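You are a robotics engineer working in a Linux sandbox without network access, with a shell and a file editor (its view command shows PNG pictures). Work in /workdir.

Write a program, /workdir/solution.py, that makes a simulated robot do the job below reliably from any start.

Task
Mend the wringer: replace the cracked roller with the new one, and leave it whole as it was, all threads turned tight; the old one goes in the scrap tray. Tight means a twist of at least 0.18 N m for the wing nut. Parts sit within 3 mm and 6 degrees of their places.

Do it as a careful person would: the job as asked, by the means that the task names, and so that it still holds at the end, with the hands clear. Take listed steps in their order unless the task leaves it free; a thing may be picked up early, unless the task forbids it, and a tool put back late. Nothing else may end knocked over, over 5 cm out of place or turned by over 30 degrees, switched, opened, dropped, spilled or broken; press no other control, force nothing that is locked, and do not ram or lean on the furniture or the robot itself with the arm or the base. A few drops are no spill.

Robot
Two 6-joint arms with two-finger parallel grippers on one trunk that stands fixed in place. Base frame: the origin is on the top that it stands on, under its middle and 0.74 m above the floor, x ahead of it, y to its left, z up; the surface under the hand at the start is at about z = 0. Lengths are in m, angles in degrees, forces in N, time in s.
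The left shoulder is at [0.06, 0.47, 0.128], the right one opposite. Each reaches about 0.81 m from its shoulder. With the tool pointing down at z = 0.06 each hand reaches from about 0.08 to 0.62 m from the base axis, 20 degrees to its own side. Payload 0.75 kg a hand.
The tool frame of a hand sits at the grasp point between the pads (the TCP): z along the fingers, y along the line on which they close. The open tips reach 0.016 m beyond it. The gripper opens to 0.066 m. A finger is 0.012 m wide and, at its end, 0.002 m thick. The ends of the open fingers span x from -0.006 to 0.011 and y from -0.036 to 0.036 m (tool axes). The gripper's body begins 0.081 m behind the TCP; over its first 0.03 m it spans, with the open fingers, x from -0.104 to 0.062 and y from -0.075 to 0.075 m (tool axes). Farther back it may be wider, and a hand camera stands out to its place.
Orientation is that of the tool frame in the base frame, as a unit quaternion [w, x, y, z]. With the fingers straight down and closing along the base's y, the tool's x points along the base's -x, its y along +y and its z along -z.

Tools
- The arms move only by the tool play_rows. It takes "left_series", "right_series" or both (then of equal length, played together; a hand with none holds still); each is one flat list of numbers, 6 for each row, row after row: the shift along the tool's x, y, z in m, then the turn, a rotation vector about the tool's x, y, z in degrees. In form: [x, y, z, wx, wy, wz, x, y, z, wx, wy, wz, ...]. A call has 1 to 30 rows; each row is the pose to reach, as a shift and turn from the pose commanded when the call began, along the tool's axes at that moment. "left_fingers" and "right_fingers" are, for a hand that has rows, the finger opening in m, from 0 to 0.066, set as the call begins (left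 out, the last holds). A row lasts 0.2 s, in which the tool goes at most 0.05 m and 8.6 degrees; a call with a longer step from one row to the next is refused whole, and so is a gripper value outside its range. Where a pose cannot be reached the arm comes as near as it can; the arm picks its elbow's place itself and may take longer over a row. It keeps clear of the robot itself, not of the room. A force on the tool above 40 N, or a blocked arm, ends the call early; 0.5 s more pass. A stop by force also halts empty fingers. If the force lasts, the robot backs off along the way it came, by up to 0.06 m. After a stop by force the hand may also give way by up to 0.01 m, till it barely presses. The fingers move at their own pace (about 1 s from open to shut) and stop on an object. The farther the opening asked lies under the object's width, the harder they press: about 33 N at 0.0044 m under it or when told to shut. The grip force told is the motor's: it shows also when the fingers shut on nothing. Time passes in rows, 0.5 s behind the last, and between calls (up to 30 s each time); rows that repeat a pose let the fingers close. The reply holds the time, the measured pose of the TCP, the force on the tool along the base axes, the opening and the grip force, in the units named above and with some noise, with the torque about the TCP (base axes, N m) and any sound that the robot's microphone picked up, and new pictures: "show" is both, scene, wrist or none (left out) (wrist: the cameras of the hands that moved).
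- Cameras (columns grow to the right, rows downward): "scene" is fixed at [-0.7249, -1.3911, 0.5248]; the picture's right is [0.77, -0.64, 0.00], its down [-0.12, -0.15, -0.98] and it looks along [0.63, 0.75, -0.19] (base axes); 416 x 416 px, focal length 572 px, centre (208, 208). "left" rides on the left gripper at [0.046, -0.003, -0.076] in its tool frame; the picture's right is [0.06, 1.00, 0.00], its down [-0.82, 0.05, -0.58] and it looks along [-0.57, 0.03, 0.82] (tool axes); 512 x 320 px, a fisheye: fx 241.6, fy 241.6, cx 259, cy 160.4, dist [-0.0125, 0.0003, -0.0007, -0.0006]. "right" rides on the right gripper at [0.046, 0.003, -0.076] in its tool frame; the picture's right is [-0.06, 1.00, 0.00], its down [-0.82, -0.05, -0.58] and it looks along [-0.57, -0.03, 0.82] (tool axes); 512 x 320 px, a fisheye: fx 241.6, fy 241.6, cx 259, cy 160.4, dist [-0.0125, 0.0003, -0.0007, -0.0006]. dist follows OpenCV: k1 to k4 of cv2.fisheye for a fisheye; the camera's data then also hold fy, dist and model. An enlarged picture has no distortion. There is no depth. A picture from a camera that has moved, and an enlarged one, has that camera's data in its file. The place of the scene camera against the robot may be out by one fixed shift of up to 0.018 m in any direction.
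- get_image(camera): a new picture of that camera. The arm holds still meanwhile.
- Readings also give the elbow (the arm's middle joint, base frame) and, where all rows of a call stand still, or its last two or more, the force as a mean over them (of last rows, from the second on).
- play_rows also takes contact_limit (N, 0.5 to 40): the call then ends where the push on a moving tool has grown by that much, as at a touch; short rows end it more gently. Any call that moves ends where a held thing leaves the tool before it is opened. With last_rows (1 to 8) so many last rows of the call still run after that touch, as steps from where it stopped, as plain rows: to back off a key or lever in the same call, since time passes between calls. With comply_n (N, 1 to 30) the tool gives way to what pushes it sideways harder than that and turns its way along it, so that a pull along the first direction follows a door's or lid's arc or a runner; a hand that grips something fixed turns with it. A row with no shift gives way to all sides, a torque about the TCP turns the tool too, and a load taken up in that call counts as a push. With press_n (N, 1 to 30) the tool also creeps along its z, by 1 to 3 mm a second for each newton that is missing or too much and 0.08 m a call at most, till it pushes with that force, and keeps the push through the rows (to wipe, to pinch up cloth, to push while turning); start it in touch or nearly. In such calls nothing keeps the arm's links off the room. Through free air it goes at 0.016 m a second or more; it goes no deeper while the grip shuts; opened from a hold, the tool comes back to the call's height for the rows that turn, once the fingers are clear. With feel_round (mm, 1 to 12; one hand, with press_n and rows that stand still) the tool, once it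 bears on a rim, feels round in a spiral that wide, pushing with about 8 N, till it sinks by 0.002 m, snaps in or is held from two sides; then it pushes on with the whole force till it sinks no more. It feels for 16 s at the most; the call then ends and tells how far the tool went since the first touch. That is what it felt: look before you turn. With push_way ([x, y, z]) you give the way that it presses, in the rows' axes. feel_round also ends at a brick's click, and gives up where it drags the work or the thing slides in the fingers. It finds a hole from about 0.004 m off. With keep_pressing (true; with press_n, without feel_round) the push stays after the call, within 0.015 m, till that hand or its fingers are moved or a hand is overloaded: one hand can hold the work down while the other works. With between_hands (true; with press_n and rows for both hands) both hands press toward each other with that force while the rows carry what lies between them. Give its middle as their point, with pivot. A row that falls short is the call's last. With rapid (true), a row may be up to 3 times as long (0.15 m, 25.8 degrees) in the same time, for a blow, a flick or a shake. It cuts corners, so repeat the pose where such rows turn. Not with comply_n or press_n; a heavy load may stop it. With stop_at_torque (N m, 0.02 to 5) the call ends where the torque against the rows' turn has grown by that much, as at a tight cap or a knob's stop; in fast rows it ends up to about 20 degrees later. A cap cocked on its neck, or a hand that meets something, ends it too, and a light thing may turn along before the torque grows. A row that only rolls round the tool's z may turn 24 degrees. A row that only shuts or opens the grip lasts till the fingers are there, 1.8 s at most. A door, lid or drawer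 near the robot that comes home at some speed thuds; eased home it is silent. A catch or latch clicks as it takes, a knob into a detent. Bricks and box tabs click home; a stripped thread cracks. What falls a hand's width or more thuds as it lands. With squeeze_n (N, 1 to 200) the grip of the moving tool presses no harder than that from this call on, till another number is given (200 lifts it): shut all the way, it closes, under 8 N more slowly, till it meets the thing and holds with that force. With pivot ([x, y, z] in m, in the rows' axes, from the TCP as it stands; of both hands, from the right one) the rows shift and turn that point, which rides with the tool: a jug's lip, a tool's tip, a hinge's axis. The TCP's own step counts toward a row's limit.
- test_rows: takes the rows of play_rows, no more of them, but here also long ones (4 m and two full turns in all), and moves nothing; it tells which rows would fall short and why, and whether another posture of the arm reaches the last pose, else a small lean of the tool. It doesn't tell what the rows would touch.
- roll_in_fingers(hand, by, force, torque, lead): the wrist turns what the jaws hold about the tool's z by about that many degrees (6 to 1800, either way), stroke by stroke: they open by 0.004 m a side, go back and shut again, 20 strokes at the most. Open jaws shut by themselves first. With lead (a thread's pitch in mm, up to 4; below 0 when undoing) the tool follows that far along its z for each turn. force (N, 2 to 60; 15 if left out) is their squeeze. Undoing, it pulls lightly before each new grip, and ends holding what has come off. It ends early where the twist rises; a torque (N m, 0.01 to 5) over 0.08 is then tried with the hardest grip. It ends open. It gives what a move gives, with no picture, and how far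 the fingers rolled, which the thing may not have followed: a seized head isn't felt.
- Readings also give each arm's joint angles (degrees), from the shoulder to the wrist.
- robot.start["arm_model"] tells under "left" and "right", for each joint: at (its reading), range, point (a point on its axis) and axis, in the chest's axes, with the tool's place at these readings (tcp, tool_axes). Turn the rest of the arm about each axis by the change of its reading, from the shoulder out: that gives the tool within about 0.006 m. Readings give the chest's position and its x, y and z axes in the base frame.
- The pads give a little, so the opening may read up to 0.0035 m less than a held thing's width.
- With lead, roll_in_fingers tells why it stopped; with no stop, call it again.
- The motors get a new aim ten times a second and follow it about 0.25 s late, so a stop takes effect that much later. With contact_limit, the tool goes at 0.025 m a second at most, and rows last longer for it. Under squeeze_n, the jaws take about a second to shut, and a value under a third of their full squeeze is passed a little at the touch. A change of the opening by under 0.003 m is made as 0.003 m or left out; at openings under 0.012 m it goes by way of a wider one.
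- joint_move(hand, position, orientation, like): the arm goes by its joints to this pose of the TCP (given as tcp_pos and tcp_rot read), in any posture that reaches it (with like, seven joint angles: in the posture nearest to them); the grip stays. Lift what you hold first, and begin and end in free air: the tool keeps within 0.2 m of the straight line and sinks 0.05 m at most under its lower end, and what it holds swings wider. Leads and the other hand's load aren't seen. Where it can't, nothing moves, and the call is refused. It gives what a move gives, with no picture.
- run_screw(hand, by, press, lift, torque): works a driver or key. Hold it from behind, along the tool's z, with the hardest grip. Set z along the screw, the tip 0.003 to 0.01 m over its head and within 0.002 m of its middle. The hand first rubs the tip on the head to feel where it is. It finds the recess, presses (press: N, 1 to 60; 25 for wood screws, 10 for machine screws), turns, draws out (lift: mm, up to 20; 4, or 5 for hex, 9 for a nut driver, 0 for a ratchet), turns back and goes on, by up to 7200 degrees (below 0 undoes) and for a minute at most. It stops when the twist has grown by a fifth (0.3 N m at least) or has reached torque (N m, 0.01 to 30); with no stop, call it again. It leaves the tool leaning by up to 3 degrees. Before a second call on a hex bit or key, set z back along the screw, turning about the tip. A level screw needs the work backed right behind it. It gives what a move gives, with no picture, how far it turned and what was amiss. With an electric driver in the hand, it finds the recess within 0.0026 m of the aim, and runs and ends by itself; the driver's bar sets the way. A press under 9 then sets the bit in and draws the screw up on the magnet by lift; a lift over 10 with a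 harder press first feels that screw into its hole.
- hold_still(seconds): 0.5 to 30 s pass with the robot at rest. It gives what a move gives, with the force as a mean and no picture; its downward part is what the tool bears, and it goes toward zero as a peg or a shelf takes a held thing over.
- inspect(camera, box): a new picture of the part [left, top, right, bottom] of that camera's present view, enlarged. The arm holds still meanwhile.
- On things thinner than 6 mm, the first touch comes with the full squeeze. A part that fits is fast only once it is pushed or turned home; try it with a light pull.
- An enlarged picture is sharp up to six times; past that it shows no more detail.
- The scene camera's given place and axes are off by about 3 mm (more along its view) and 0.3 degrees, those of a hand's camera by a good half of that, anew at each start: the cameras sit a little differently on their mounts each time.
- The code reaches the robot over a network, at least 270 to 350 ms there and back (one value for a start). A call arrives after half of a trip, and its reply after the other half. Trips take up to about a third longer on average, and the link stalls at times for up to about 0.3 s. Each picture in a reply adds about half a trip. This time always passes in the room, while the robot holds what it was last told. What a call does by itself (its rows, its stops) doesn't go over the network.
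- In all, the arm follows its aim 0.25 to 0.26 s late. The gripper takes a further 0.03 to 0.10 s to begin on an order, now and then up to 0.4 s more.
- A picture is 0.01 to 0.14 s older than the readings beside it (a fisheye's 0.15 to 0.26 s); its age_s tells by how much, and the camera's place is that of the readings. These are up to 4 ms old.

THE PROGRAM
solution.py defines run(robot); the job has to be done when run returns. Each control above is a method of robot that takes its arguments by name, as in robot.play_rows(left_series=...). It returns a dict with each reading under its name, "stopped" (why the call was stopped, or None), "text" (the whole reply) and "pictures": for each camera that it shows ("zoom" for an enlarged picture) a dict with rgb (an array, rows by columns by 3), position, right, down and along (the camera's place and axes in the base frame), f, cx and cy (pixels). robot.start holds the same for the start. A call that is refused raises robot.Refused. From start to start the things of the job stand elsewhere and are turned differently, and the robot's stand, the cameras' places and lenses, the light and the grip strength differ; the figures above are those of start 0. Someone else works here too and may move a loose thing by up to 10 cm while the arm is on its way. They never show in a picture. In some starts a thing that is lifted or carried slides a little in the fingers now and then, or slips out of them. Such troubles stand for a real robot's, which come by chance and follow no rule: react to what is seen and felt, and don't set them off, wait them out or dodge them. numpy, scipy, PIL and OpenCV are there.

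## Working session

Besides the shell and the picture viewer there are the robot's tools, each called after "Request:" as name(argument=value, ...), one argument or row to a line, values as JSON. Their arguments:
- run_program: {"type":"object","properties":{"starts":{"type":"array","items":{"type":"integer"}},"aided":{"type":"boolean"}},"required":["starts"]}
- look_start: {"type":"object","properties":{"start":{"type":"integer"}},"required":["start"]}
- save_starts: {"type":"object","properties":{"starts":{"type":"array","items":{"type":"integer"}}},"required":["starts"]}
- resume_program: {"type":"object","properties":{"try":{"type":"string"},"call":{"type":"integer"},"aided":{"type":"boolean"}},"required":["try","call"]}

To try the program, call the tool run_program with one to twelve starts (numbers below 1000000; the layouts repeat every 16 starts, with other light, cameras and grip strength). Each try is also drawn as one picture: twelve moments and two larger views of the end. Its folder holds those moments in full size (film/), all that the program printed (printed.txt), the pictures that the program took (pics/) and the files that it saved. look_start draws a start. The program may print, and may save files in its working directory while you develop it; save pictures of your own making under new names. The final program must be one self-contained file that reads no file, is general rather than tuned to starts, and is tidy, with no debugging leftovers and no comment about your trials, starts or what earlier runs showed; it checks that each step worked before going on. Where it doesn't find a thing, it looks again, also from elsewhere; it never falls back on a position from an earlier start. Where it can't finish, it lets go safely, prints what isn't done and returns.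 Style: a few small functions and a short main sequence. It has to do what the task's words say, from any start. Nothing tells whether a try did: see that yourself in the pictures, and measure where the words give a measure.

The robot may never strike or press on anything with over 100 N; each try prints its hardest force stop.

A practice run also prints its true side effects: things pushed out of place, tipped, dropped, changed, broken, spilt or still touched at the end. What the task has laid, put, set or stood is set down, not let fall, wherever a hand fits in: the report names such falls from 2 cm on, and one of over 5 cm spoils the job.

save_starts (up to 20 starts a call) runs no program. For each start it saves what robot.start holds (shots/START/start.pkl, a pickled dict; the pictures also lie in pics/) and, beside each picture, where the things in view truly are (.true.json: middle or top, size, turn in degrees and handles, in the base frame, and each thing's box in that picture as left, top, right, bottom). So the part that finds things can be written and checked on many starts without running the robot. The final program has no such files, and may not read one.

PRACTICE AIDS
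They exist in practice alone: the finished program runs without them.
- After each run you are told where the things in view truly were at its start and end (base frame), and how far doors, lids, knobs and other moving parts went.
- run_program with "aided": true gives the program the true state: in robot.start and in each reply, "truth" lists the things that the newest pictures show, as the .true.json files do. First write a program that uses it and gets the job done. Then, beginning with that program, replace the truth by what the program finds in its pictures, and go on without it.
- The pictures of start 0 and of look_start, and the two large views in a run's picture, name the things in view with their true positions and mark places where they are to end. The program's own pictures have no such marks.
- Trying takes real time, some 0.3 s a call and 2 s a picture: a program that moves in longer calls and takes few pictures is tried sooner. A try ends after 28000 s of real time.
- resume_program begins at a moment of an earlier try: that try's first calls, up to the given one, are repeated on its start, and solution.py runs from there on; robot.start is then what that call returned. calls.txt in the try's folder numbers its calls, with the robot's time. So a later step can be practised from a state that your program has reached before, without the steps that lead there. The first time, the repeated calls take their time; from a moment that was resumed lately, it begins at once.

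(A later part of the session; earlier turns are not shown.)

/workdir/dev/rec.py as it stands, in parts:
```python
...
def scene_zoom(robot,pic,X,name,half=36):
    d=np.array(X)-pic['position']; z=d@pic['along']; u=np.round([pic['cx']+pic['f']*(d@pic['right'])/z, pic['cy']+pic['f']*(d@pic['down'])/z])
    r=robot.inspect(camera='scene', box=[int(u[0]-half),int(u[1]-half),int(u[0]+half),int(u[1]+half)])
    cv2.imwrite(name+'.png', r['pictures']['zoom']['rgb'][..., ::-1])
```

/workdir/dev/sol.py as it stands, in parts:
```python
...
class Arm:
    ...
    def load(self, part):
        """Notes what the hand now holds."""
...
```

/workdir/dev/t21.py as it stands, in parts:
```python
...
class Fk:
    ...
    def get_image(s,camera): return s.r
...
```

```bash
cd /workdir && sed -n 900,1300p solution.py
```

```text
        """The poses that come to the same as T."""
        return [T @ pose(R=rot([0, 0, turn]) @ rot([0, roll, 0])) for roll in self.rolls for turn in self.turns]

    def mouth(self, T):
        """Where to lower it, to have it go in at T."""
        return pose([0, np.sign(T[1, 3]) * self.chamfer, 0]) @ T

    def lift(self, T):
        """How far to raise it from T to have it clear."""
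        return 14 + self.depth * on_wringer(T)


class Nut(Part):
    depth, point, width, sides, turns = STUD_TOP - BAR_TOP, (1, 17), 16.5, (90,), (0, 180)
    falls, waists, tilts = ((0, 118), (15, 90), (-15, 90)), ((13, 0), (5, 90)), (0,)

    def __init__(self, name, y):
        super().__init__(name, nut_shape(), (0, y, BAR_TOP))
        self.perches = [upright((0, y, THREAD_START), yaw) for yaw in range(0, 180, 20)]

    def mouth(self, T):
        """T, shifted to where the stud is likeliest to be after the landings that have missed it."""
        shifts = np.array(list(product(np.linspace(-4, 4, 33), repeat=2)))
        odds, drift = -(shifts ** 2).sum(1) / 5, 0
        for aimed, landed in self.landings:
            odds += np.log(1 - .7 * np.exp(-((shifts - landed) ** 2).sum(1) / 4))
            drift += np.clip(landed - aimed, -2, 2) / (len(self.landings) + 1)
        return pose([*shifts[odds.argmax()] - drift, 0]) @ T


class Bar(Part):
    depth, point, width, leans, mass = STUD_TOP - BAR_TOP + 16, (2.5, 12), 33.3, (0, 10, -10, 20, -20), .15


class Bearing(Part):
    depth, chamfer, point, width, leans = 23.5, 1, (2.5, 47), 16.5, (0, 10, -10)
    falls, waists = ((0, 90), (90, 90), (0, 55), (90, 55), (90, 22)), ((40, 0), (13, 0))


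class Roller(Part):
    depth, point, width, mass = 30.5, (1, 3), 44, .45
    sides, leans, shifts = (90,), (0, 10, -10, 20, -20, 30, -30), (0, 12, -12, 24, -24)
    rolls, turns = (0, 10, -10, 20, -20, 30, -30), (0, 180)


class Bench:
    """The arms, and what is known of the things on the table."""

    def __init__(self, robot):
        self.arms = [Arm(robot, 'left', 1), Arm(robot, 'right', -1)]
        self.body, self.frame, self.tray = Thing(robot_shape()), Thing(frame_shape()), Thing(tray_shape())
        self.nuts = [Nut(f'{arm.name} wing nut', STUD_Y * arm.side) for arm in self.arms]
        self.bearings = [Bearing(f'{arm.name} bearing', bearing_shape(), (0, 131.5 * arm.side, 104))
                         for arm in self.arms]
        self.bar = Bar('pressure bar', bar_shape(), (0, 0, BAR_TOP - 8))
        self.old = Roller('cracked roller', roller_shape('cracked'), (0, 0, 102))
        self.new = Roller('new roller', roller_shape('cream'), (0, 0, 102))
        self.things = [self.body, self.frame, *self.nuts, *self.bearings, self.bar, self.old]
        self.tray.name, self.bare, self.reserved = 'scrap tray', None, {self.new: self.new}

    def other(self, arm):
        return self.arms[arm is self.arms[0]]

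    def nearest(self, T):
        return min(self.arms, key=lambda arm: arm.stretch(down(T[:3, 3])))

    def holder(self, part):
        return next((arm for arm in self.arms if arm.part is part), None)

    def others(self, *left_out):
        return [thing for thing in self.things if thing not in left_out]

    def around(self, arm, *left_out):
        """What an arm sees and has to avoid."""
        return [*self.others(*left_out), Thing(hand_shape(self.other(arm).opening), self.other(arm).tool)]

    def look(self, arm):
        """A picture, which also calibrates the arm where it shows the wringer."""
        view = arm.look()
        arm.calibrate(view, [self.frame], self.around(arm, self.frame))
        if arm.part:
            arm.part.T = arm.tool @ arm.hold
        return view

    def refit(self, arm, view, thing, spread, guesses=(np.zeros(6),), frame=None):
        """Moves the thing to where the view shows it, starting from guessed motions; tells whether it is there."""
        frame = upright(thing.T[:3, 3], heading(thing.T)) if frame is None else frame
        around, fits = self.around(arm, thing), []
        for guess in guesses:
            if not fits or fits[0].share < .7:
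                guessed = thing.at(frame @ twist(guess) @ inv(frame) @ thing.T)
                fits.append(Fit(view, [guessed], around, frame, spread, 12))
        best = max(fits, key=lambda fit: fit.share + .1 * (fit is fits[0]))
        if best.share > .45:
            thing.T = best.T
        return best.share > .45

    def search(self, thing, views, guesses=()):
        """Moves the thing to where the views show it; tells whether they do.

        It may be at a guess or on the table, and a small one also on top of the bar or the wringer.
        """
        others, count, best, found = self.others(thing), 2 if thing.small else 8, 2, False
        on_table = Evidence(views, others, (50, 0, 0), (340, 620)).best(thing, count)
        likely = [(on_floor(T, others), score) for T, score in on_table]
        tops = [raised(self.bar.T, 8)] if self.bar.fitted else [raised(self.bar.T, 8), pose((0, 0, 116))]
        for top in tops if thing.small else ():
            on_top = Evidence(views, others, top[:3, 3], 70 + 150 * np.abs(top[:2, 1])).best(thing, count)
            likely += [(T, score + .15) for T, score in on_top if abs((inv(top) @ T)[0, 3]) < top[2, 3] / 8 + 18]
        for T, weight in [(T, .9) for T in guesses] + likely:
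            spread = [12, 12, 1.5 if thing.small else 3, 1, 1, 8]
            if thing.small and tilt_of(T) > 10:
                spread = [12, 12, 5.5 if on_wringer(T) else 1.5, 7, 7, 8]
            fits = [Fit(view, [thing.at(T)], others, pose(T[:3, 3]), spread, 12) for view in views]
            scores = [weight ** 3 * fit.count * (fit.share - .45) for fit in fits]
            T = fits[np.argmax(scores)].T
            if sum(scores) > best and clear_of(apply(T, [thing.solids[0].middle]), others, -3):
                best, thing.T, found = sum(scores), T, True
        return found


# ---------------------------------------------------------------- planning

OVERVIEWS = [(300, 170), (210, 110), (260, 380), (420, 490)]
APPROACH = 45
# Margins round the hand, and room between the part and the open fingers.
ROOMY, TIGHT = [(10, 26), (6, 26), (3, 26), (3, 12)], [(0, 12), (-2, 8)]
# The directions in which the hand may rise from the two ends of a way.
UP = (0, 0, 1)
SLANTS = [(UP, UP), *(pair for x, y in product((0, .7, -.7), repeat=2) if x or y
                      for pair in (((x, y, 1), UP), (UP, (x, y, 1))))]


def overview(arm, number):
    x, y = OVERVIEWS[number]
    return arm.base @ down((x, y * arm.side, 300), 0, -12)


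def ways(arm, columns):
    """Corners of ways between two columns of poses, low and short ones first: across, by the front, or plumb."""
    found = []
    for z in sorted({T[2, 3] for column in columns for T in column}) if all(columns) else ():
        A, B = (min(column, key=lambda T: abs(T[2, 3] - z)) for column in columns)
        between, top = arm.line(A, B, 10), max(A[2, 3], B[2, 3])
        found.append((A[2, 3] + B[2, 3], [A, B]))
        for turned, y in product((.5, 0, 1), (0, 150, 300)):
            corner = pose((-120, y * arm.side, top), between[int(turned * (len(between) - 1))][:3, :3])
            found.append((2 * top + 100 + (norm(gap(corner, A)[:3]) + norm(gap(corner, B)[:3])) / 10, [A, corner, B]))
        if min(tilt_of(A), tilt_of(B)) < 155:
            found.append((2 * top + 300, [A, *(down((*T[:2, 3], top), heading(T)) for T in (A, B)), B]))
    return [way for _, way in sorted(found, key=lambda f: f[0])]


def travel(bench, arm, goal, **options):
    """Moves the hand, and what it holds, along a clear way."""
    start, around, points = arm.tool, bench.around(arm, arm.part), hand_points(round(arm.opening) if arm.part else OPEN)
    if (np.abs(gap(goal, start))[[0, 1, 3, 4, 5]] < (8, 8, 3, 3, 5)).all():
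        return arm.move(goal, step=15, **options)
    if arm.part:
        points = np.vstack([points, apply(arm.hold, arm.part.points)])

    def clear(T):
        swept = apply(T, points)
        return (170 < arm.stretch(T) < REACH + 8 - margin / 2 and swept[:, 2].min() > 12
                and clear_of(swept, around, margin) and clear_of(arm.forearm(T), around, 30))

    def column(end, slant):
        apart = [thing for thing in around if clear_of(apply(end, points), [thing], -3)]
        poses = (pose(np.multiply(slant, max(0, z - end[2, 3]))) @ end for z in range(0, 301, 15))
        return list(filter(clear, takewhile(lambda T: clear_of(apply(T, points), apart, -3), poses)))

    for slants, margin in product(SLANTS, (14, 9, 5, 1)):
        for way in ways(arm, list(map(column, (start, goal), slants))):
            if all(clear(T) for A, B in zip(way, way[1:]) for T in arm.line(A, B, 15)):
                stops = [B for A, B in zip([start, *way], [*way, goal]) if norm(gap(A, B)) > .01]
                with suppress(Unreachable):
                    return arm.move(*stops, step=20 if arm.part else 35, **options)
    raise Trouble(f'the {arm.name} hand has no clear way')


def retire(bench, arm):
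    if np.abs(gap(arm.tool, overview(arm, 2))).max() > 25:
        travel(bench, arm, overview(arm, 2))


def effort(arm, part, T, grip):
    """How awkward the grip is with the part at T: a tilted hand, a twisted wrist, a stretched arm."""
    tool = T @ grip
    return ((180 - tilt_of(tool)) / 10 + abs(arm.wrist(tool) - arm.bearing(tool)) / 400 * on_wringer(T)
            + max(0, arm.stretch(raised(tool, part.lift(T))) - 560) / 8)


def easiest(bench, arm, part, poses, grip, margin, room):
    """Of some poses of the part, the easiest one at which the opened hand has space for this grip, or None."""
    hand = np.vstack([hand_points(part.opening(grip, room)), hand_points(part.opening(grip, 0))])
    others, least = bench.others(part), np.where(hand[:, 2] < -40, min(margin, 3) + 5, -6)
    for T in sorted(poses, key=lambda T: round(effort(arm, part, T, grip), 2)):
        tool = T @ grip
        points, stations = apply(tool, hand), (tool, raised(tool, part.lift(T)), backed(tool, APPROACH))
        if (max(map(arm.stretch, stations)) < REACH and (points[:, 2] > least).all()
                and clear_of(points, others, margin) and clear_of(arm.forearm(tool), others, 35 + margin / 2)
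                and all(map(arm.reaches, stations))):
            return T


def plan(bench, part, goals, makeshift, failures):
    """The easiest arm, grip and opening to bring the part to one of the goals. A round part is turned to suit.

    Tight fits and skewed grips are only tried after failures.
    """
    def cost(arm, grip):
        ends = sum(min(effort(arm, part, T, grip) for T in poses) for poses in (starts, goals[:16]))
        return ends + abs(grip[1, 3]) / 8 + arm.stretch(part.T @ grip) / 300 + np.ptp(part.between(grip)) / 30

    starts, grips = part.alike(part.T), part.grips()
    if makeshift:
        starts, grips = [part.T], part.makeshift_grips((0, 45, 22, 68)[failures // 4 % 4])
    options = sorted(product(bench.arms, grips), key=lambda option: cost(*option))
    for (margin, room), (arm, grip) in product(ROOMY + TIGHT * bool(failures), options):
        start = easiest(bench, arm, part, starts, grip, margin, room)
        if start is not None and easiest(bench, arm, part, goals, grip, max(0, margin), 26) is not None:
            part.T = start
            return arm, grip, part.opening(grip, room)
    raise Trouble(f'no hand can move the {part.name}')


def parking(bench, part, R=np.eye(3), suits=None):
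    """Poses of the part, turned by R, on bare table and clear of all else; the handiest first."""
    def free(T):
        points = apply(T, part.points)
        return (all(200 + margin < arm.stretch(down(T[:3, 3])) < REACH - 20 for arm in arms)
                and norm(gap(T, bench.body.T)[:2]) > 175 and bench.bare.at(points, 'table').min() > .35
                and clear_of(points, bench.others(part), margin) and clear_of(points, reserved, margin + 12)
                and (suits is None or suits(T)))

    def distance(T):
        return norm([T[0, 3] + 110, T[1, 3] - 1.7 * part.seat[1, 3], 0 if part.toppled else wrap(heading(T), 180)])

    carrier, rest = bench.holder(part) or bench.nearest(part.T), part.resting(R)
    reserved = [thing for owner, thing in bench.reserved.items() if owner is not part]
    yaws = range(0, 360, 45 if tilt_of(rest) > 1 or part.toppled else 90) if part.small else (0, 30, -30, 90, -90)
    grid = product(range(-220, 200, 20), range(-500, 500, 20), yaws)
    spots = sorted((upright((x, y, 0), yaw) @ rest for x, y, yaw in grid), key=distance)
    for arms, margin in product(({carrier, bench.nearest(part.seat)}, {carrier}), (38, 28, 18)):
        found = list(islice(filter(free, spots), (3 if suits else 20) * len(yaws)))
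        if len(found) > len(yaws):
            break
    if not found:
        raise Trouble(f'there is no room for the {part.name}')
    return found


# ---------------------------------------------------------------- looking

SPINS = [(0, 0, 0, 0, 0, spin) for spin in (0, 22, -22, 90)]


def survey(bench):
    """Views of the whole table."""
    views = []
    for arm, number in product(bench.arms, range(len(OVERVIEWS))):
        travel(bench, arm, overview(arm, number), opening=OPEN)
        views.append(bench.look(arm))
    return views


def glance(bench, T):
    """Two crossed views from over a place."""
    arm = bench.nearest(T)
    retire(bench, bench.other(arm))
    views, around = [], bench.around(arm)
    for turn in (-45, 45):
        for back, z in product(np.linspace(0, 1, 11), (200, 250, 300)):
            x, y, _ = T[:3, 3] + back * (overview(arm, 0)[:3, 3] - T[:3, 3])
            post = down((x, y, z), arm.bearing(down(T[:3, 3])) + turn)
            if arm.reaches(post) and clear_of(apply(post, hand_points(OPEN)), around, 40):
                travel(bench, arm, post, opening=OPEN)
                views.append(bench.look(arm))
                break
    return views


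def look_for(bench, thing, place):
    """Looks for a thing round a place; it takes views of the whole table to show the ends of a long one."""
    views = glance(bench, place)
    for view, other in product(views, bench.others(thing, bench.body, bench.frame)):
        if not other.small and not on_wringer(other.T):
            bench.refit(bench.nearest(place), view, other, [4, 4, .5, .1, .1, 2])
    return bench.search(thing, views if thing.small else views + survey(bench), (thing.T, *thing.perches))


def find_again(bench, thing):
    """Looks for a thing that may have been moved or have fallen: where it was, and then ever farther off."""
    places = [pose((x, y, 0)) for x in (-170, 90) for y in range(-450, 451, 225)]
    for place in (thing.T, *sorted(places, key=lambda T: norm(gap(T, thing.T)[:2]))):
        if look_for(bench, thing, place) and (norm(gap(thing.T, place)[:2]) < 50 or look_for(bench, thing, thing.T)):
            return
    raise Trouble(f'the {thing.name} is nowhere to be seen')


def measure(bench, arm):
    """Finds how the part sits in the fingers; tells whether it saw that."""
    part, view = arm.part, bench.look(arm)
    slips, tilt = [(0, 0, z, 0, tilt, 0) for z, tilt in product((0, 6, 12), part.tilts)], max(.5, max(part.tilts) / 4)
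    seen = bench.refit(arm, view, part, [3, .7, 2, .7, tilt, 6 if part.small else .5], slips, view.tool)
    if part.small:
        bench.refit(arm, arm.look(zoom=[176, 50, 336, 210]), part, [1.5, .5, 1, .5, tilt / 2, 8], frame=view.tool)
    arm.hold = inv(arm.tool) @ part.T
    return seen


def watch(bench, arm):
    """Has the other hand look at the end of a long part over the wringer; tells whether it saw it.

    What is amiss along the part is put down to the grip, and the rest to the arm.
    """
    helper, part = bench.other(arm), arm.part
    post = down((-15, 215 * helper.side, part.seat[2, 3] + 100 if part is bench.bar else 235), 0, 6)
    if np.abs(gap(helper.tool, post)).max() > 15:
        travel(bench, helper, post)
    guesses = [(0, y, 0, 0, 0, 0) for y in (0, 7, -7, 14, -14)]
    seen = bench.refit(helper, bench.look(helper), part, [2, 4, 1, 1, .2, .7], guesses, pose(part.T[:3, 3]))
    arm.errors[18:] += gap(part.T @ inv(arm.hold), arm.tool) * (1, 0, 1, 1, 1, 1)
    arm.hold = inv(arm.tool) @ part.T
    return seen


# ---------------------------------------------------------------- handling

def shut_on(arm, part, T, makeshift):
    """Goes in to the tool pose T and shuts the fingers on the part."""
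    opening = arm.opening
    arm.move(raised(backed(T, 4), 5), raised(T, 4), step=8)
    arm.settle(raised(T, 4), .8, 2)
    arm.move(T, step=2, free=False)
    if arm.push > 6:
        arm.relax()
    arm.grip(0)
    if not (arm.opening > 2 if makeshift else abs(arm.opening - part.width) < 3.5):
        back_off(arm, opening)
        raise Lost(f'the fingers did not get the {part.name}')
    arm.load(part)
    arm.hold[1, 3] -= part.between(inv(arm.hold)).mean()


def lift(bench, arm, makeshift):
    start, height = arm.tool, arm.part.lift(arm.part.T)
    end = backed(start, height + 16) if makeshift else raised(start, height)
    arm.move(nudge(start, gap(end, start) / 2), step=5, free=False)
    arm.move(end, step=5)
    measure(bench, arm)


def fetch(bench, part, goals, makeshift, failures):
    """Picks the part up so that it can go to one of the goals."""
    for _ in range(3):
        arm, grip, opening = plan(bench, part, goals, makeshift, failures)
        retire(bench, bench.other(arm))
        travel(bench, arm, backed(part.T @ grip, APPROACH), opening=opening)
        expected, view, tilt = part.T, bench.look(arm), 4 if part.toppled else .2 if part.small else 1.7
        if not (part.fitted or bench.refit(arm, view, part, [5, 5, 3, tilt, tilt, 6], SPINS) or failures > 1):
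            raise Lost(f'the {part.name} is not where it was')
        if np.abs(gap(part.T, expected)).max() < 7:
            shut_on(arm, part, part.T @ grip, makeshift)
            lift(bench, arm, makeshift)
            return arm
    raise Lost(f'the {part.name} keeps moving')


def lower(arm, T, start):
    """Lowers the hand from a height over the tool pose T till it bears on something."""
    for height in (*np.linspace(start, 0, int(start / 8) + 2)[1:], -3, -5, -7, -9, -11, -14):
        arm.move(raised(T, height), step=3, free=False)
        if gap(arm.tool, T)[2] - height > (5.5 if height >= 0 else 4) + 6 * arm.part.mass or arm.push > 11:
            return


def set_down(bench, arm, goals):
    """Brings the held part to rest at one of the goals."""
    part = arm.part
    choices = (easiest(bench, arm, part, goals, inv(arm.hold), margin, 26) for margin in (10, 6, 3, -2))
    goal = next((T for T in choices if T is not None), None)
    if goal is None:
        raise Trouble(f'the {arm.name} hand has nowhere to put the {part.name}')
    fitting = on_wringer(goal)
    entrance = part.depth + part.seat[2, 3] - goal[2, 3] if fitting else 26 * (part is bench.old)
    aim = part.mouth(goal) if fitting else goal
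    travel(bench, arm, raised(aim, entrance + 14) @ inv(arm.hold))
    for look in (measure,) if not fitting else (measure, measure) if part.small else (measure, watch, watch):
        if not look(bench, arm) and fitting:
            raise Trouble(f'the {part.name} cannot be made out in the hand')
        above = raised(aim, entrance + 14) @ inv(arm.hold)
        if arm.stretch(above) > REACH + 3:
            raise Trouble(f'the {part.name} has slid in the fingers')
        arm.settle(raised(above, -7), .6 if fitting else 2)
    lower(arm, aim @ inv(arm.hold), entrance + 7)
    if fitting:
        part.landings.append((gap(aim, goal)[:2], gap(part.T, goal)[:2]))
        if not part.small:
            measure(bench, arm)
    if not (np.abs(gap(part.T, goal)) < ((6, 6, max(3, entrance / 3), 3.5, 3.5, 6) if fitting else 12)).all():
```

```bash
cd /workdir && sed -n 1300,1640p solution.py
```

```text
    if not (np.abs(gap(part.T, goal)) < ((6, 6, max(3, entrance / 3), 3.5, 3.5, 6) if fitting else 12)).all():
        arm.move(above, step=5, free=False)
        raise Trouble(f'the {part.name} did not go home')


def back_off(arm, opening):
    arm.grip(opening)
    arm.move(backed(arm.tool, APPROACH), step=10)


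def release(bench, arm):
    """Lets go of the part and makes sure that it stays."""
    part, opening = arm.part, min(OPEN, arm.opening + 28)
    arm.load(None)
    arm.relax()
    back_off(arm, opening)
    if part.small and not part.fitted:
        R = part.T[:3, :3] if part.toppled else rot([0, 0, heading(part.T)])
        part.T = pose((*part.T[:2, 3], part.resting(R)[2, 3]), R)
    spread = [1, 2, 1, .3, .3, 2] if part.fitted else [4, 4, 2, .3, .3, 8]
    if not bench.refit(arm, bench.look(arm), part, spread) and not part.fitted:
        raise Lost(f'the {part.name} did not stay where it was put')


def detour(bench, part, failures):
    """Where the part has to go first, if anywhere.

    One that has toppled is tipped back onto its foot, or else moved as it lies to where a hand has room for that.
    After three failures, a part is put down to be taken anew.
    """
    def tippable(T):
        near = [nudge(T, np.array([d, d, 0, 0, 0, d])) for d in (0, 12, -12)]
        return any(all(easiest(bench, arm, part, [T], grip, 16, 26) is not None for T in near)
                   for arm, grip in product(bench.arms, grips))

    if not part.toppled:
        return parking(bench, part) if failures % 4 == 3 else None
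    tipped = pose(R=rot(unit(np.cross(part.T[:3, 2], (0, 0, 1))) * min(90, tilt_of(part.T)))) @ part.T
    grips = [grip for grip in part.makeshift_grips(0) if tilt_of(tipped @ grip) > 133]
    return parking(bench, part, part.T[:3, :3], tippable) if failures % 2 else parking(bench, part, tipped[:3, :3])


def bring(bench, part, goals, finish=release):
    """Takes the part to one of the poses that the function `goals` gives."""
    failures = 0
    for _ in range(32):
        try:
            stops = detour(bench, part, failures)
            places = stops or goals(bench, part)
            if not (stops or part.fitted or bench.holder(part)) and any(norm(gap(part.T, T)[:3]) < 30 for T in places):
                return
            makeshift = bool(stops) and part.small and not part.fitted
            arm = bench.holder(part) or fetch(bench, part, places, makeshift, failures)
            set_down(bench, arm, places)
            if not stops:
                return finish(bench, arm)
            release(bench, arm)
            find_again(bench, part)
            failures = 0
        except Lost as trouble:
            print(trouble)
            believed = part.T
            find_again(bench, part)
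            failures = failures + 1 if np.abs(gap(part.T, believed)).max() < 8 else 0
        except Trouble as trouble:
            print(trouble)
            failures += 1
    raise Trouble(f'the {part.name} could not be moved')


# ---------------------------------------------------------------- wing nuts

UNDO, DO_UP = 1, -1
FINAL_TWIST = .6  # N m as read, the wrist's friction included


def nut_grip(arm, nut, way):
    """The grip on the hub that leaves the longest stroke that way."""
    middle = arm.bearing(down(nut.T[:3, 3])) - 75 * way
    yaw = middle + wrap(heading(nut.T) + 90 - middle, 180)
    return upright((*nut.T[:2, 3], max(BAR_TOP + 2.3, nut.T[2, 3]) + nut.point[1]), yaw) @ down((nut.point[0], 0, 0))


def take_nut(bench, arm, nut, way):
    """Grips the nut on its stud."""
    height = nut.T[2, 3]
    bench.refit(arm, bench.look(arm), nut, [1.5, 1.5, .3, .3, .3, 20], SPINS)
    nut.T = upright((*nut.T[:2, 3], height), heading(nut.T))
    T = nut_grip(arm, nut, way)
    arm.move(T, step=8)
    arm.settle(T, .8, 2)
    arm.grip(0)
    nut.T = upright((*nut.seat[:2, 3], height), heading(nut.T))
    return abs(arm.opening - nut.width) < 3.5


def stroke(arm, nut, way):
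    """Turns the gripped nut by up to half a turn; tells whether it went all the way without coming tight."""
    start, before, T = arm.command, arm.wrist(arm.tool), nut.T
    angle = min(180, 165 - way * (before - arm.bearing(arm.tool)))
    rows = [start @ twist([0, 0, 0, 0, 0, -way * a]) for a in np.linspace(0, angle, 9 if way == UNDO else 13)[1:]]
    done = arm.play(rows) if way == UNDO else arm.play(rows, stop_at_torque=.25)
    turned = arm.wrist(arm.tool) - before
    nut.T = T @ twist([0, 0, max(turned / 360 * PITCH, BAR_TOP - T[2, 3]), 0, 0, turned])
    return done


def comes_off(arm):
    """Pulls lightly on the gripped nut; one that is on its thread holds the hand back."""
    start, height = arm.command, arm.tool[2, 3]
    for pull, rise in ((8, .8), (14, 5)):
        if not arm.play([raised(start, pull)] * 2):
            return False
        if arm.tool[2, 3] - height < rise or arm.push < -8:
            arm.play([start])
            return False
    return True


def wind_back(arm, nut, way):
    """Opens the fingers and turns the hand back over the nut for the next stroke."""
    arm.grip(60)
    start, angle = raised(arm.command, 10), arm.wrist(nut_grip(arm, nut, way)) - arm.wrist(arm.tool)
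    arm.play([start @ twist([0, 0, 0, 0, 0, -a]) for a in (0, angle / 2, angle)])


def unscrew(bench, nut):
    arm = bench.arms[bench.nuts.index(nut)]
    travel(bench, arm, raised(nut_grip(arm, nut, UNDO), 30), opening=60)
    for _ in range(30):
        if take_nut(bench, arm, nut, UNDO):
            stroke(arm, nut, UNDO)
            hold = inv(arm.tool) @ nut.T
            if nut.T[2, 3] > THREAD_START - 1.5 and comes_off(arm):
                nut.T = arm.tool @ hold
                arm.load(nut)
                return put_aside(bench, nut)
        wind_back(arm, nut, UNDO)
    raise Trouble(f'the {nut.name} does not come off')


def start_thread(bench, arm):
    """Gives the nut that rests on its stud a first half turn, and makes sure that the thread has taken it."""
    nut = arm.part
    arm.play([raised(arm.lead(arm.read, arm.q), -2)])
    stroke(arm, nut, DO_UP)
    if comes_off(arm):
        raise Trouble(f'the thread did not take the {nut.name}')
    arm.load(None)
    nut.T = upright((*nut.seat[:2, 3], THREAD_START - PITCH / 2), heading(nut.T))


def on_stud(bench, nut):
    place = (*nut.seat[:2, 3], THREAD_START)
    return [upright(place, bench.arms[bench.nuts.index(nut)].bearing(down(place)) + 15)]


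def screw_on(bench, nut):
    arm = bench.arms[bench.nuts.index(nut)]
    bring(bench, nut, on_stud, start_thread)
    stops = 0
    for _ in range(30):
        wind_back(arm, nut, DO_UP)
        if take_nut(bench, arm, nut, DO_UP):
            stops = 0 if stroke(arm, nut, DO_UP) else stops + 1
            if stops == 2 and nut.T[2, 3] < BAR_TOP + 2:
                nut.T[2, 3] = BAR_TOP
                return back_off(arm, 60)
    raise Trouble(f'the {nut.name} does not come down on the bar')


def tighten(bench, nut):
    """Turns the nut on by small steps till it bears the final twist."""
    arm = bench.arms[bench.nuts.index(nut)]
    travel(bench, arm, raised(nut_grip(arm, nut, DO_UP), 30), opening=60)
    for _ in range(8):
        if take_nut(bench, arm, nut, DO_UP):
            start = arm.command
            for angle in range(16, 120, 2):
                if not arm.play([start @ twist([0, 0, 0, 0, 0, angle])] * 2):
                    break
                if arm.value('wrist_torque')[2] > FINAL_TWIST:
                    arm.relax()
                    return back_off(arm, 60)
        wind_back(arm, nut, DO_UP)
    raise Trouble(f'the {nut.name} does not come tight')


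# ---------------------------------------------------------------- the job

def find_wringer(bench, arm):
    """Looks for the wringer, and makes its frame the arm's world."""
    solids = [Solid(s.colour, apply(t.T, s.points)) for t in (bench.frame, bench.bar, bench.old) for s in t.solids]
    whole = Thing(solids, yaws=range(-60, 61, 4))
    for number in range(len(OVERVIEWS)):
        arm.move(overview(arm, number), opening=OPEN)
        view = arm.look()
        fits = [Fit(view, [whole.at(T)], [], pose(view.tool[:3, 3]), [15, 15, 8, 4, 4, 6], 24)
                for T, _ in Evidence([view], [bench.body], (350, 0, 0), (330, 600)).best(whole, 5)]
        for fit in sorted(fits, key=lambda fit: -fit.share):
            if fit.share > .6 and fit.count > 300:
                arm.rebase(inv(upright((*fit.T[:2, 3], 0), heading(fit.T))))
                effects = arm.effects(arm.read, arm.q, camera=True)
                return arm.learn(effects, gap(inv(fit.T) @ view.tool, arm.tool), np.eye(6))
    raise Trouble(f'the {arm.name} camera does not find the wringer')


def calibrate(bench, arm):
    """Calibrates the arm by several views of the wringer and of its own fingers."""
    y, known, views, seen = STUD_Y * arm.side, [bench.frame, bench.bar, bench.old], [], 0
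    for T in (arm.tool, down((-40, y, 270)), *(down((0, y, 235), yaw) for yaw in (-90 * arm.side, 180, 0))):
        arm.move(T)
        views.append(arm.look())
        seen += arm.calibrate(views[-1], known, bench.nuts + bench.bearings)
        arm.adopt_base()
    if seen < 3:
        raise Trouble(f'the {arm.name} camera does not make out the wringer')
    arm.calibrate_mount(views)


def get_ready(bench):
    """Calibrates the arms on the wringer and finds the loose things."""
    for arm in bench.arms:
        arm.move(overview(arm, 2), opening=OPEN)
    for arm in bench.arms:
        find_wringer(bench, arm)
        calibrate(bench, arm)
        arm.move(overview(arm, 2))
    bench.body.T = bench.arms[0].base
    views = survey(bench)
    for thing in (Thing(leaflet_shape(), yaws=range(-40, 41, 3)), bench.tray, Thing(cradle_shape()), bench.new):
        if bench.search(thing, views) or bench.search(thing, views + survey(bench)):
            bench.things.append(thing)
    if bench.tray not in bench.things or bench.new not in bench.things:
        raise Trouble('the scrap tray or the new roller is nowhere to be seen')
    bench.bare = Evidence(views, bench.things, (0, 0, 0), (420, 700))
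    bench.reserved[bench.bar] = bench.bar.at(parking(bench, bench.bar)[0])


def put_aside(bench, part):
    """Parks the part. One that has fallen where no hand gets at it may lie there till there is more room."""
    try:
        bring(bench, part, parking)
    except Trouble:
        if bench.holder(part) or on_wringer(part.T):
            raise


def in_seat(bench, part):
    return part.alike(part.seat)


def centre(bench, arm):
    """Slides the roller to the middle of its end play, and lets go of it."""
    arm.relax()
    for _ in range(8):
        if abs(arm.part.T[1, 3]) > .7:
            arm.play([pose((0, -np.clip(arm.part.T[1, 3], -1.5, 1.5), 0)) @ arm.command])
    release(bench, arm)


def put_in(bench, part):
    bring(bench, part, in_seat, centre if part is bench.new else release)


def in_tray(bench, roller):
    """Looks where the tray now is, and gives the roller's poses in it."""
    arm, tray = bench.holder(roller), bench.tray
    if arm:
        bench.search(tray, [bench.look(arm)], [tray.T])
    else:
        find_again(bench, tray)
    return roller.alike(tray.T @ pose([0, 0, 27]))


def scrap(bench, roller):
    for _ in range(4):
        bring(bench, roller, in_tray)
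        if norm(gap(roller.T, in_tray(bench, roller)[0])[:3]) < 30:
            return
    raise Trouble(f'the {roller.name} is not in the tray')


def inspect_work(bench):
    """Makes sure that the parts which show are still in their places."""
    for arm, nut in zip(bench.arms, bench.nuts):
        views = glance(bench, nut.T)
        for part in (bench.bar, nut):
            guesses = SPINS if part.small else SPINS[:1]
            seen = any(bench.refit(arm, view, part, [2, 2, 1, .3, .3, 20 * part.small + .5], guesses) for view in views)
            if not seen or norm(gap(part.T, part.seat)[:3]) > 5:
                raise Trouble(f'the {part.name} does not seem to be in its place')


def steps(bench):
    return [('finding the things', get_ready),
            *((f'taking off the {nut.name}', unscrew, nut) for nut in bench.nuts),
            *((f'taking out the {part.name}', put_aside, part) for part in (bench.bar, *bench.bearings)),
            ('scrapping the cracked roller', scrap, bench.old),
            *((f'putting in the {part.name}', put_in, part) for part in (bench.new, *bench.bearings, bench.bar)),
            *((f'screwing on the {nut.name}', screw_on, nut) for nut in bench.nuts),
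            *((f'tightening the {nut.name}', tighten, nut) for nut in bench.nuts),
            ('checking the work', inspect_work)]


def let_go(bench, arm):
    """Puts down what the hand holds: on bare table if it can, or else on whatever lies under it."""
    part = arm.part
    try:
        set_down(bench, arm, parking(bench, part))
    except Trouble:
        lower(arm, raised(arm.tool, -part.T[2, 3]), part.T[2, 3])
    release(bench, arm)


def withdraw(bench, arm):
    """Frees the hand and takes it away."""
    if arm.part:
        with suppress(Exception):
            let_go(bench, arm)
    if arm.opening < 40 and not arm.part:
        with suppress(Exception):
            back_off(arm, 60)
    with suppress(Exception):
        retire(bench, arm)


def run(robot):
    bench = Bench(robot)
    todo = steps(bench)
    try:
        while todo:
            name, action, *arguments = todo[0]
            action(bench, *arguments)
            print('done:', name)
            del todo[0]
    except Exception as trouble:
        print(f'{trouble}; not done:', ', '.join(name for name, *_ in todo))
    for arm in sorted(bench.arms, key=lambda arm: arm.part is not None):
        withdraw(bench, arm)
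```

```bash
cd /workdir && ls runs/035_start2015 | head; awk '$2>690 && $2<860' runs/035_start2015/calls.txt | cut -c1-120 | paste - - - - | column -t | head -40; ls runs/035_start2015/pics | wc -l; ls runs/035_start2015/pics | sed -n 150,200p | tr '\n' ' '; cat dev/dbg.py | head -80
```

```text
calls.txt
film
film.png
pics
printed.txt
solution.py
370
393_left.png 395_left.json 395_left.png 397_left.json 397_left.png 399_right.json 399_right.png 402_right.json 402_right.png 404_right.json 404_right.png 406_right.json 406_right.png 409_right.json 409_right.png 418_right.json 418_right.png 420_right.json 420_right.png 423_right.json 423_right.png 436_right.json 436_right.png 438_right.json 438_right.png 440_right.json 440_right.png 442_left.json 442_left.png 444_left.json 444_left.png 446_left.json 446_left.png 448_left.json 448_left.png 450_right.json 450_right.png 452_right.json 452_right.png 455_right.json 455_right.png 457_right.json 457_right.png 460_left.json 460_left.png 467_left.json 467_left.png 471_left.json 471_left.png 476_right.json 476_right.png """dev: debugging helpers round sol.py"""
import sol,json,glob,time
from sol import *
from rec import Rec,load,checkpoint,restore
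np.set_printoptions(precision=2,suppress=True,linewidth=170)
def draw(view,things,others=(),scale=2):
    im=np.clip(np.exp(view.log)-12,0,255).astype(np.uint8)[...,::-1]
    im=cv2.resize(im,None,fx=scale,fy=scale,interpolation=cv2.INTER_CUBIC)
    if things:
        P,u,N,s=outline(view,things,others)
        for p,a,b in zip(u,*s): cv2.circle(im,tuple(np.round(((p+.5)*scale-.5)*8).astype(int).tolist()),7,(255,0,255) if a!=b else (0,255,255),-1,cv2.LINE_AA,3)
    return im
def grid(ims,cols,out='/workdir/dev/m.png',h=None):
    H=h or max(i.shape[0] for i in ims)
    ims=[cv2.resize(i,(int(i.shape[1]*H/i.shape[0]),H),interpolation=cv2.INTER_AREA if H<i.shape[0] else cv2.INTER_CUBIC) for i in ims]
    W=max(i.shape[1] for i in ims); ims=[np.pad(i,((0,0),(0,W-i.shape[1]),(0,0))) for i in ims]
    while len(ims)%cols: ims.append(np.zeros_like(ims[0]))
    cv2.imwrite(out,np.vstack([np.hstack(ims[k:k+cols]) for k in range(0,len(ims),cols)]))
def picfile(f):
    p=json.load(open(f+'.json')); p['rgb']=cv2.imread(f+'.png')[...,::-1].copy(); return p
def zoom(robot,cam,base,X,name,half=36):
    u=np.round(View(cam,base).project(np.array(X,float)))
    r=robot.inspect(camera='scene', box=[int(u[0]-half),int(u[1]-half),int(u[0]+half),int(u[1]+half)])
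    cv2.imwrite(name+'.png', r['pictures']['zoom']['rgb'][..., ::-1])
def true(robot,base,name,cam='left'):
    return [(apply(base,np.array(t['centre'])*1000),t['yaw'],t.get('tilt')) for t in robot.get_image(camera=cam).get('truth',[]) if t['name']==name]
def replay(run,ck,lo,hi,src=None):
    """yields (n,arm,view,entry) for hand pictures, with the calibration of a checkpoint"""
    class R:
        def __getattr__(s,k): return lambda **kw: s.r
    rb=Rec.__new__(Rec); rb.r=R(); b=restore(rb,src or run,ck)[0]; fake=R()
    for a in b.arms.values(): a.robot=fake
    for e in load(run):
        if 'left_tcp_pos' in e['r']:
            for a in b.arms.values(): a.reply=e['r']
        if lo<=e['n']<=hi and e['name'] in('get_image','inspect') and e['kw']['camera']!='scene':
            a=b.arms[e['kw']['camera']]; fake.r=e['r']; yield e['n'],a,a.look(e['kw'].get('box')),b
class Dev:
    robot=None; nfit=0
    def fit(s,b,arm,view,thing,fit):
        if s.robot and (fit.share<.6 or not 'nut' in getattr(thing,'name','') or arm.part):
            cv2.imwrite(f'fit_{s.robot.n:04d}.jpg',draw(view,[thing.at(fit.T)],b.around(arm,thing),1.5))
    def bias(s,part,fitting): return np.eye(4)
    def trouble(s,b,t):
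        print('!! at call',s.robot and s.robot.n,flush=True)
sol.DEV=DEV=Dev()
def convert(o,robot):
    """a bench of the present classes with the state of a pickled one"""
    class R: start=o.arms[0].robot_start
    b=Bench(R)
    new={t.name:t for t in [*b.nuts,*b.bearings,b.bar,b.old,b.new,b.tray]}
    for a,oa in zip(b.arms,o.arms):
        for key,v in vars(oa).items():
            if key not in('part','robot','chain'): setattr(a,key,v)
        a.chain=Chain(R.start,a.name,a.base); a.part=oa.part and new[oa.part.name]; a.robot=robot
    shapes={2:leaflet_shape,3:cradle_shape}
    b.things=[b.body,b.frame]; b.body.T=o.body.T
    for t in o.things[2:]:
        n=new.get(t.name) or Thing(shapes[len(t.solids)]()); n.T=t.T; b.things.append(n)
    b.bare=o.bare; b.reserved={b.new:b.new,b.bar:b.bar.at(o.reserved[o.bar].T)}
    return b
def restore(robot,run,name,old=restore):
    import pickle,rec
    o=old(robot,run,name); d=sorted(glob.glob(f'/workdir/runs/{run}*'))[0]
    if not hasattr(o.arms[0],'robot_start'): o.arms[0].robot_start=rec.unpack(pickle.load(open(d+'/log.pkl','rb'))['r'])
    return o
def drive(robot,resume=None,upto=99,then=None):
    """runs the steps with checkpoints; resume=(run,k)"""
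    DEV.robot=robot=Rec(robot); k=0; t=time.time()
    if resume:
        k=resume[1]; b=convert(restore(robot,resume[0],str(k)),robot); k=resume[2] if len(resume)>2 else k
        for a in b.arms: a.reply=robot.start
    else: b=Bench(robot)
    out=open('summary.txt','w')
    import contextlib,sys,traceback
    with open('detail.txt','w',buffering=1) as f, contextlib.redirect_stdout(f):
        try:
            for name,action,*args in steps(b)[k:upto]:
                print('##',k,name); action(b,*args); k+=1; checkpoint(robot,str(k),b)
            if then: then(b)bash: column: command not found
```

```bash
cd /workdir && sed -n 400,460p runs/035_start2015/calls.txt | tr '\n' ';' | cut -c1-3000; echo; python3 - <<'E'
import cv2,json,numpy as np,glob
fs=[f'runs/035_start2015/pics/{n}_right.png' for n in (404,406,409,418,420,423,436,438)]
ims=[]
for f in fs:
    im=cv2.imread(f); j=json.load(open(f[:-3]+'json'))
    cv2.putText(im,f.split('/')[-1]+' '+str(np.round(j['position'],3)),(4,16),0,.45,(0,255,255),1)
    ims.append(im)
cv2.imwrite('dev/m.png',np.vstack([np.hstack(ims[i:i+2]) for i in range(0,8,2)]))
E
```

```text
400 847.8 s play_rows;401 848.2 s get_image;402 851.0 s play_rows;403 851.4 s get_image;404 855.1 s play_rows;405 855.5 s get_image;406 858.7 s play_rows;407 859.0 s get_image;408 871.4 s play_rows;409 876.6 s play_rows;410 876.9 s get_image;411 880.3 s play_rows;412 882.6 s play_rows;413 884.5 s play_rows;414 886.4 s play_rows;415 888.4 s play_rows;416 890.2 s play_rows;417 890.5 s get_image;418 898.4 s play_rows;419 900.7 s play_rows;420 901.0 s get_image;421 903.7 s play_rows;422 906.1 s play_rows;423 908.4 s play_rows;424 911.7 s play_rows;425 912.0 s get_image;426 914.9 s play_rows;427 917.2 s play_rows;428 919.5 s play_rows;429 919.9 s get_image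;430 922.6 s play_rows;431 924.9 s play_rows;432 927.1 s play_rows;433 929.2 s play_rows;434 931.5 s play_rows;435 933.8 s play_rows;436 936.0 s play_rows;437 938.3 s play_rows;438 940.3 s play_rows;439 942.2 s play_rows;440 944.3 s play_rows;441 944.6 s get_image;442 946.0 s play_rows;443 947.1 s play_rows;444 948.6 s play_rows;445 951.0 s play_rows;446 951.4 s get_image;447 955.3 s play_rows;448 960.5 s play_rows;449 960.9 s get_image;450 964.4 s play_rows;451 966.7 s play_rows;452 968.9 s play_rows;453 970.8 s play_rows;454 972.2 s play_rows;455 974.3 s play_rows;456 976.1 s play_rows;457 976.5 s get_image;458 977.3 s inspect;459 985.3 s play_rows;460 986.3 s play_rows;
```

View /workdir/dev/m.png

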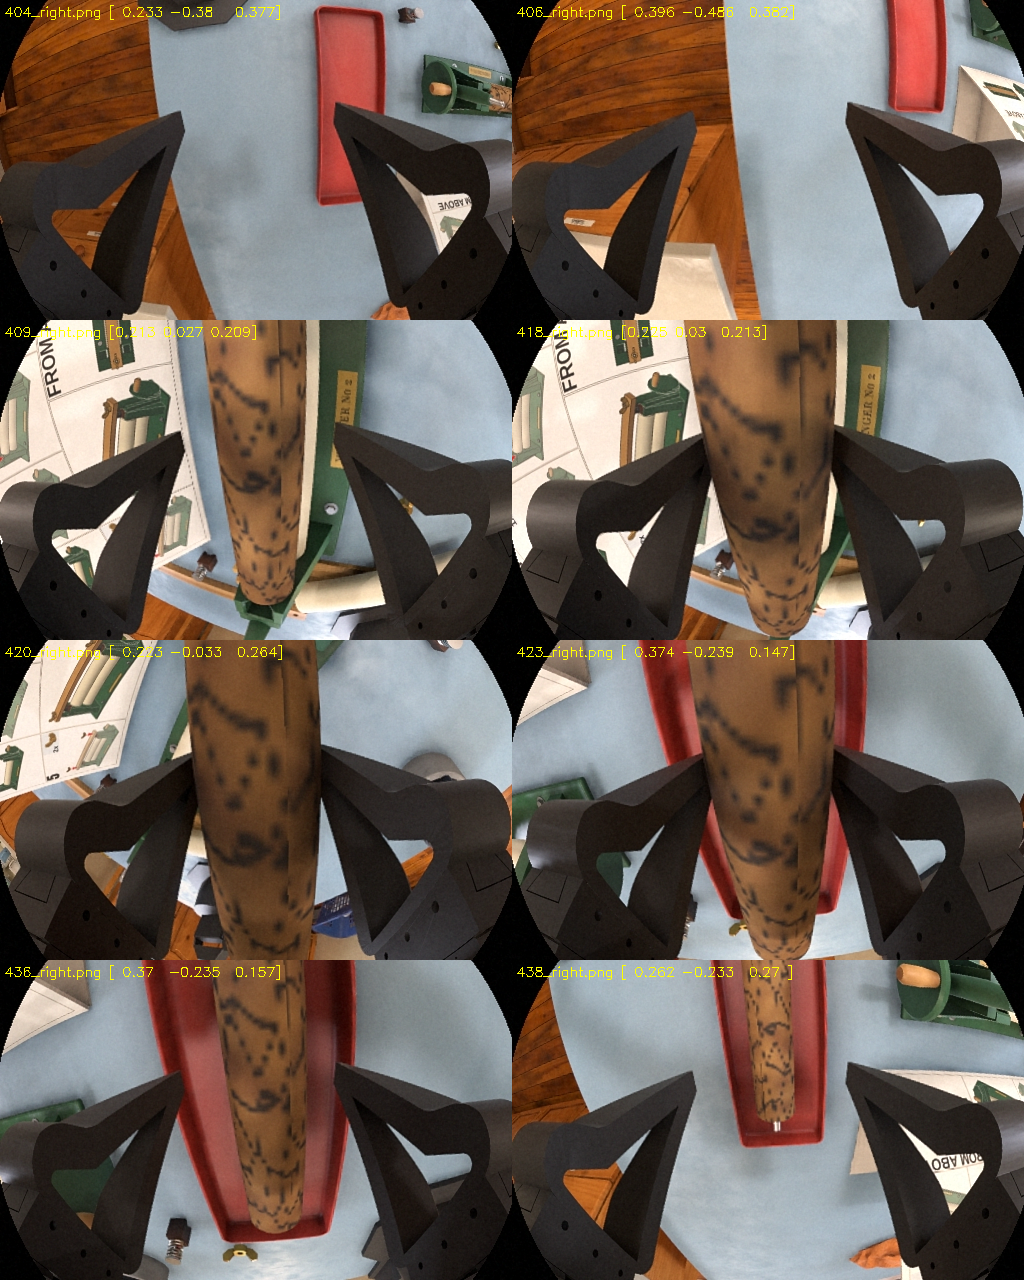

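```bash
cd /workdir && python3 - <<'E'
import json
for n in (409,418,420,423):
    j=json.load(open(f'runs/035_start2015/pics/{n}_right.json')); print(n,{k:v for k,v in j.items() if k not in('dist',)})
E
sed -n 345,392p runs/035_start2015/calls.txt | tr '\n' ';'; echo; sed -n 1,60p dev/rec.py; ls runs/035_start2015/film
```

```text
409 {'position': [0.2128, 0.0268, 0.2087], 'right': [-0.9122, 0.034, -0.4084], 'down': [-0.2032, 0.8278, 0.5228], 'along': [0.3559, 0.56, -0.7482], 'f': 241.6, 'cx': 259.0, 'cy': 160.4, 'fy': 241.6, 'model': 'fisheye', 'age_s': 0.227}
418 {'position': [0.225, 0.03, 0.2127], 'right': [-0.9187, 0.0427, -0.3926], 'down': [-0.1898, 0.8239, 0.5339], 'along': [0.3464, 0.5651, -0.7488], 'f': 241.6, 'cx': 259.0, 'cy': 160.4, 'fy': 241.6, 'model': 'fisheye', 'age_s': 0.243}
420 {'position': [0.2234, -0.0329, 0.2643], 'right': [-0.7967, -0.5357, -0.2799], 'down': [-0.5829, 0.5587, 0.59], 'along': [-0.1597, 0.6332, -0.7574], 'f': 241.6, 'cx': 259.0, 'cy': 160.4, 'fy': 241.6, 'model': 'fisheye', 'age_s': 0.232}
423 {'position': [0.3744, -0.2392, 0.1473], 'right': [-0.0498, -0.9977, 0.0453], 'down': [-0.8436, 0.0663, 0.5329], 'along': [-0.5346, -0.0118, -0.845], 'f': 241.6, 'cx': 259.0, 'cy': 160.4, 'fy': 241.6, 'model': 'fisheye', 'age_s': 0.228}
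345 713.5 s get_image;346 716.4 s play_rows;347 716.7 s get_image;348 720.4 s play_rows;349 720.7 s get_image;350 724.1 s play_rows;351 724.5 s get_image;352 728.9 s play_rows;353 729.2 s get_image;354 732.0 s play_rows;355 732.4 s get_image;356 736.0 s play_rows;357 736.3 s get_image;358 739.5 s play_rows;359 739.9 s get_image;360 752.9 s play_rows;361 760.5 s play_rows;362 760.8 s get_image;363 763.9 s play_rows;364 766.2 s play_rows;365 768.6 s play_rows;366 770.8 s play_rows;367 772.7 s play_rows;368 775.2 s play_rows;369 778.0 s play_rows;370 778.3 s get_image;371 783.4 s play_rows;372 783.8 s get_image;373 792.7 s play_rows;374 794.2 s play_rows;375 794.5 s get_image;376 797.3 s play_rows;377 799.4 s play_rows;378 801.2 s play_rows;379 803.1 s play_rows;380 804.9 s play_rows;381 807.0 s play_rows;382 808.9 s play_rows;383 811.0 s play_rows;384 812.2 s play_rows;385 813.5 s play_rows;386 815.9 s play_rows;387 816.2 s get_image;388 823.4 s play_rows;389 823.7 s get_image;390 828.1 s play_rows;391 828.5 s get_image;392 832.5 s play_rows;
"""dev only: wraps the robot, logs each call and reply (pictures as png bytes)"""
import pickle, cv2, numpy as np
def pack(r):
    r=dict(r); P={}
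    for c,p in r.get('pictures',{}).items():
        p=dict(p); p['png']=cv2.imencode('.jpg',p.pop('rgb')[...,::-1],[cv2.IMWRITE_JPEG_QUALITY,97,cv2.IMWRITE_JPEG_SAMPLING_FACTOR,cv2.IMWRITE_JPEG_SAMPLING_FACTOR_444])[1].tobytes(); P[c]=p
    r['pictures']=P; return r
def unpack(r):
    for c,p in r.get('pictures',{}).items():
        if 'png' in p: p['rgb']=cv2.imdecode(np.frombuffer(p.pop('png'),np.uint8),1)[...,::-1].copy()
    return r
class Rec:
    def __init__(s,robot):
        s.r=robot; s.start=robot.start; s.Refused=robot.Refused; s.f=open('log.pkl','wb'); s.n=0; s.tag=''
        s.put('start',{},robot.start)
    def put(s,name,kw,r):
        pickle.dump(dict(n=s.n,name=name,kw=kw,tag=s.tag,r=pack(r)),s.f); s.f.flush()
    def __getattr__(s,name):
        def call(**kw):
            s.n+=1
            try: r=getattr(s.r,name)(**kw)
            except s.Refused as e:
                s.put(name,kw,{'refused':str(e)}); raise
            s.put(name,kw,r); return r
        return call
def load(run,pics=True):
    import glob
    d=run if '/' in run else sorted(glob.glob(f'/workdir/runs/{run}*'))[-1]
    f=open(d+'/log.pkl','rb'); out=[]
    while True:
        try: e=pickle.load(f)
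        except Exception: break
        if pics: unpack(e['r'])
        out.append(e)
    return out
class _P(pickle.Pickler):
    def persistent_id(s,o): return 'robot' if isinstance(o,Rec) else None
def checkpoint(robot,name,state):
    with open(f'ck_{name}.pkl','wb') as f: _P(f).dump((robot.n,state))
    print(f'== checkpoint {name} at call {robot.n}',flush=True)
def restore(robot,run,name):
    import glob
    class U(pickle.Unpickler):
        def persistent_load(s,p): return robot
    d=sorted(glob.glob(f'/workdir/runs/{run}*'))[0]
    robot.n,state=U(open(f'{d}/ck_{name}.pkl','rb')).load(); return state
def scene_zoom(robot,pic,X,name,half=36):
    d=np.array(X)-pic['position']; z=d@pic['along']; u=np.round([pic['cx']+pic['f']*(d@pic['right'])/z, pic['cy']+pic['f']*(d@pic['down'])/z])
    r=robot.inspect(camera='scene', box=[int(u[0]-half),int(u[1]-half),int(u[0]+half),int(u[1]+half)])
    cv2.imwrite(name+'.png', r['pictures']['zoom']['rgb'][..., ::-1])
00_0s.png
01_50s.png
02_130s.png
03_186s.png
04_294s.png
05_453s.png
06_695s.png
07_901s.png
08_1110s.png
09_1297s.png
10_1595s.png
11_1870s.png
```

```bash
cd /workdir && cat > solution.py <<'E'
import sys; sys.path.insert(0,'/workdir/dev')
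import rec, cv2
def run(robot):
    print(robot.start['text'])
    r=robot.get_image(camera='scene'); pic=r['pictures']['scene']
    rec.scene_zoom(robot,pic,(0.26,-0.05,0.18),'stud',40)
    robot.get_image(camera='left')
E
```

```text
(no output)
```

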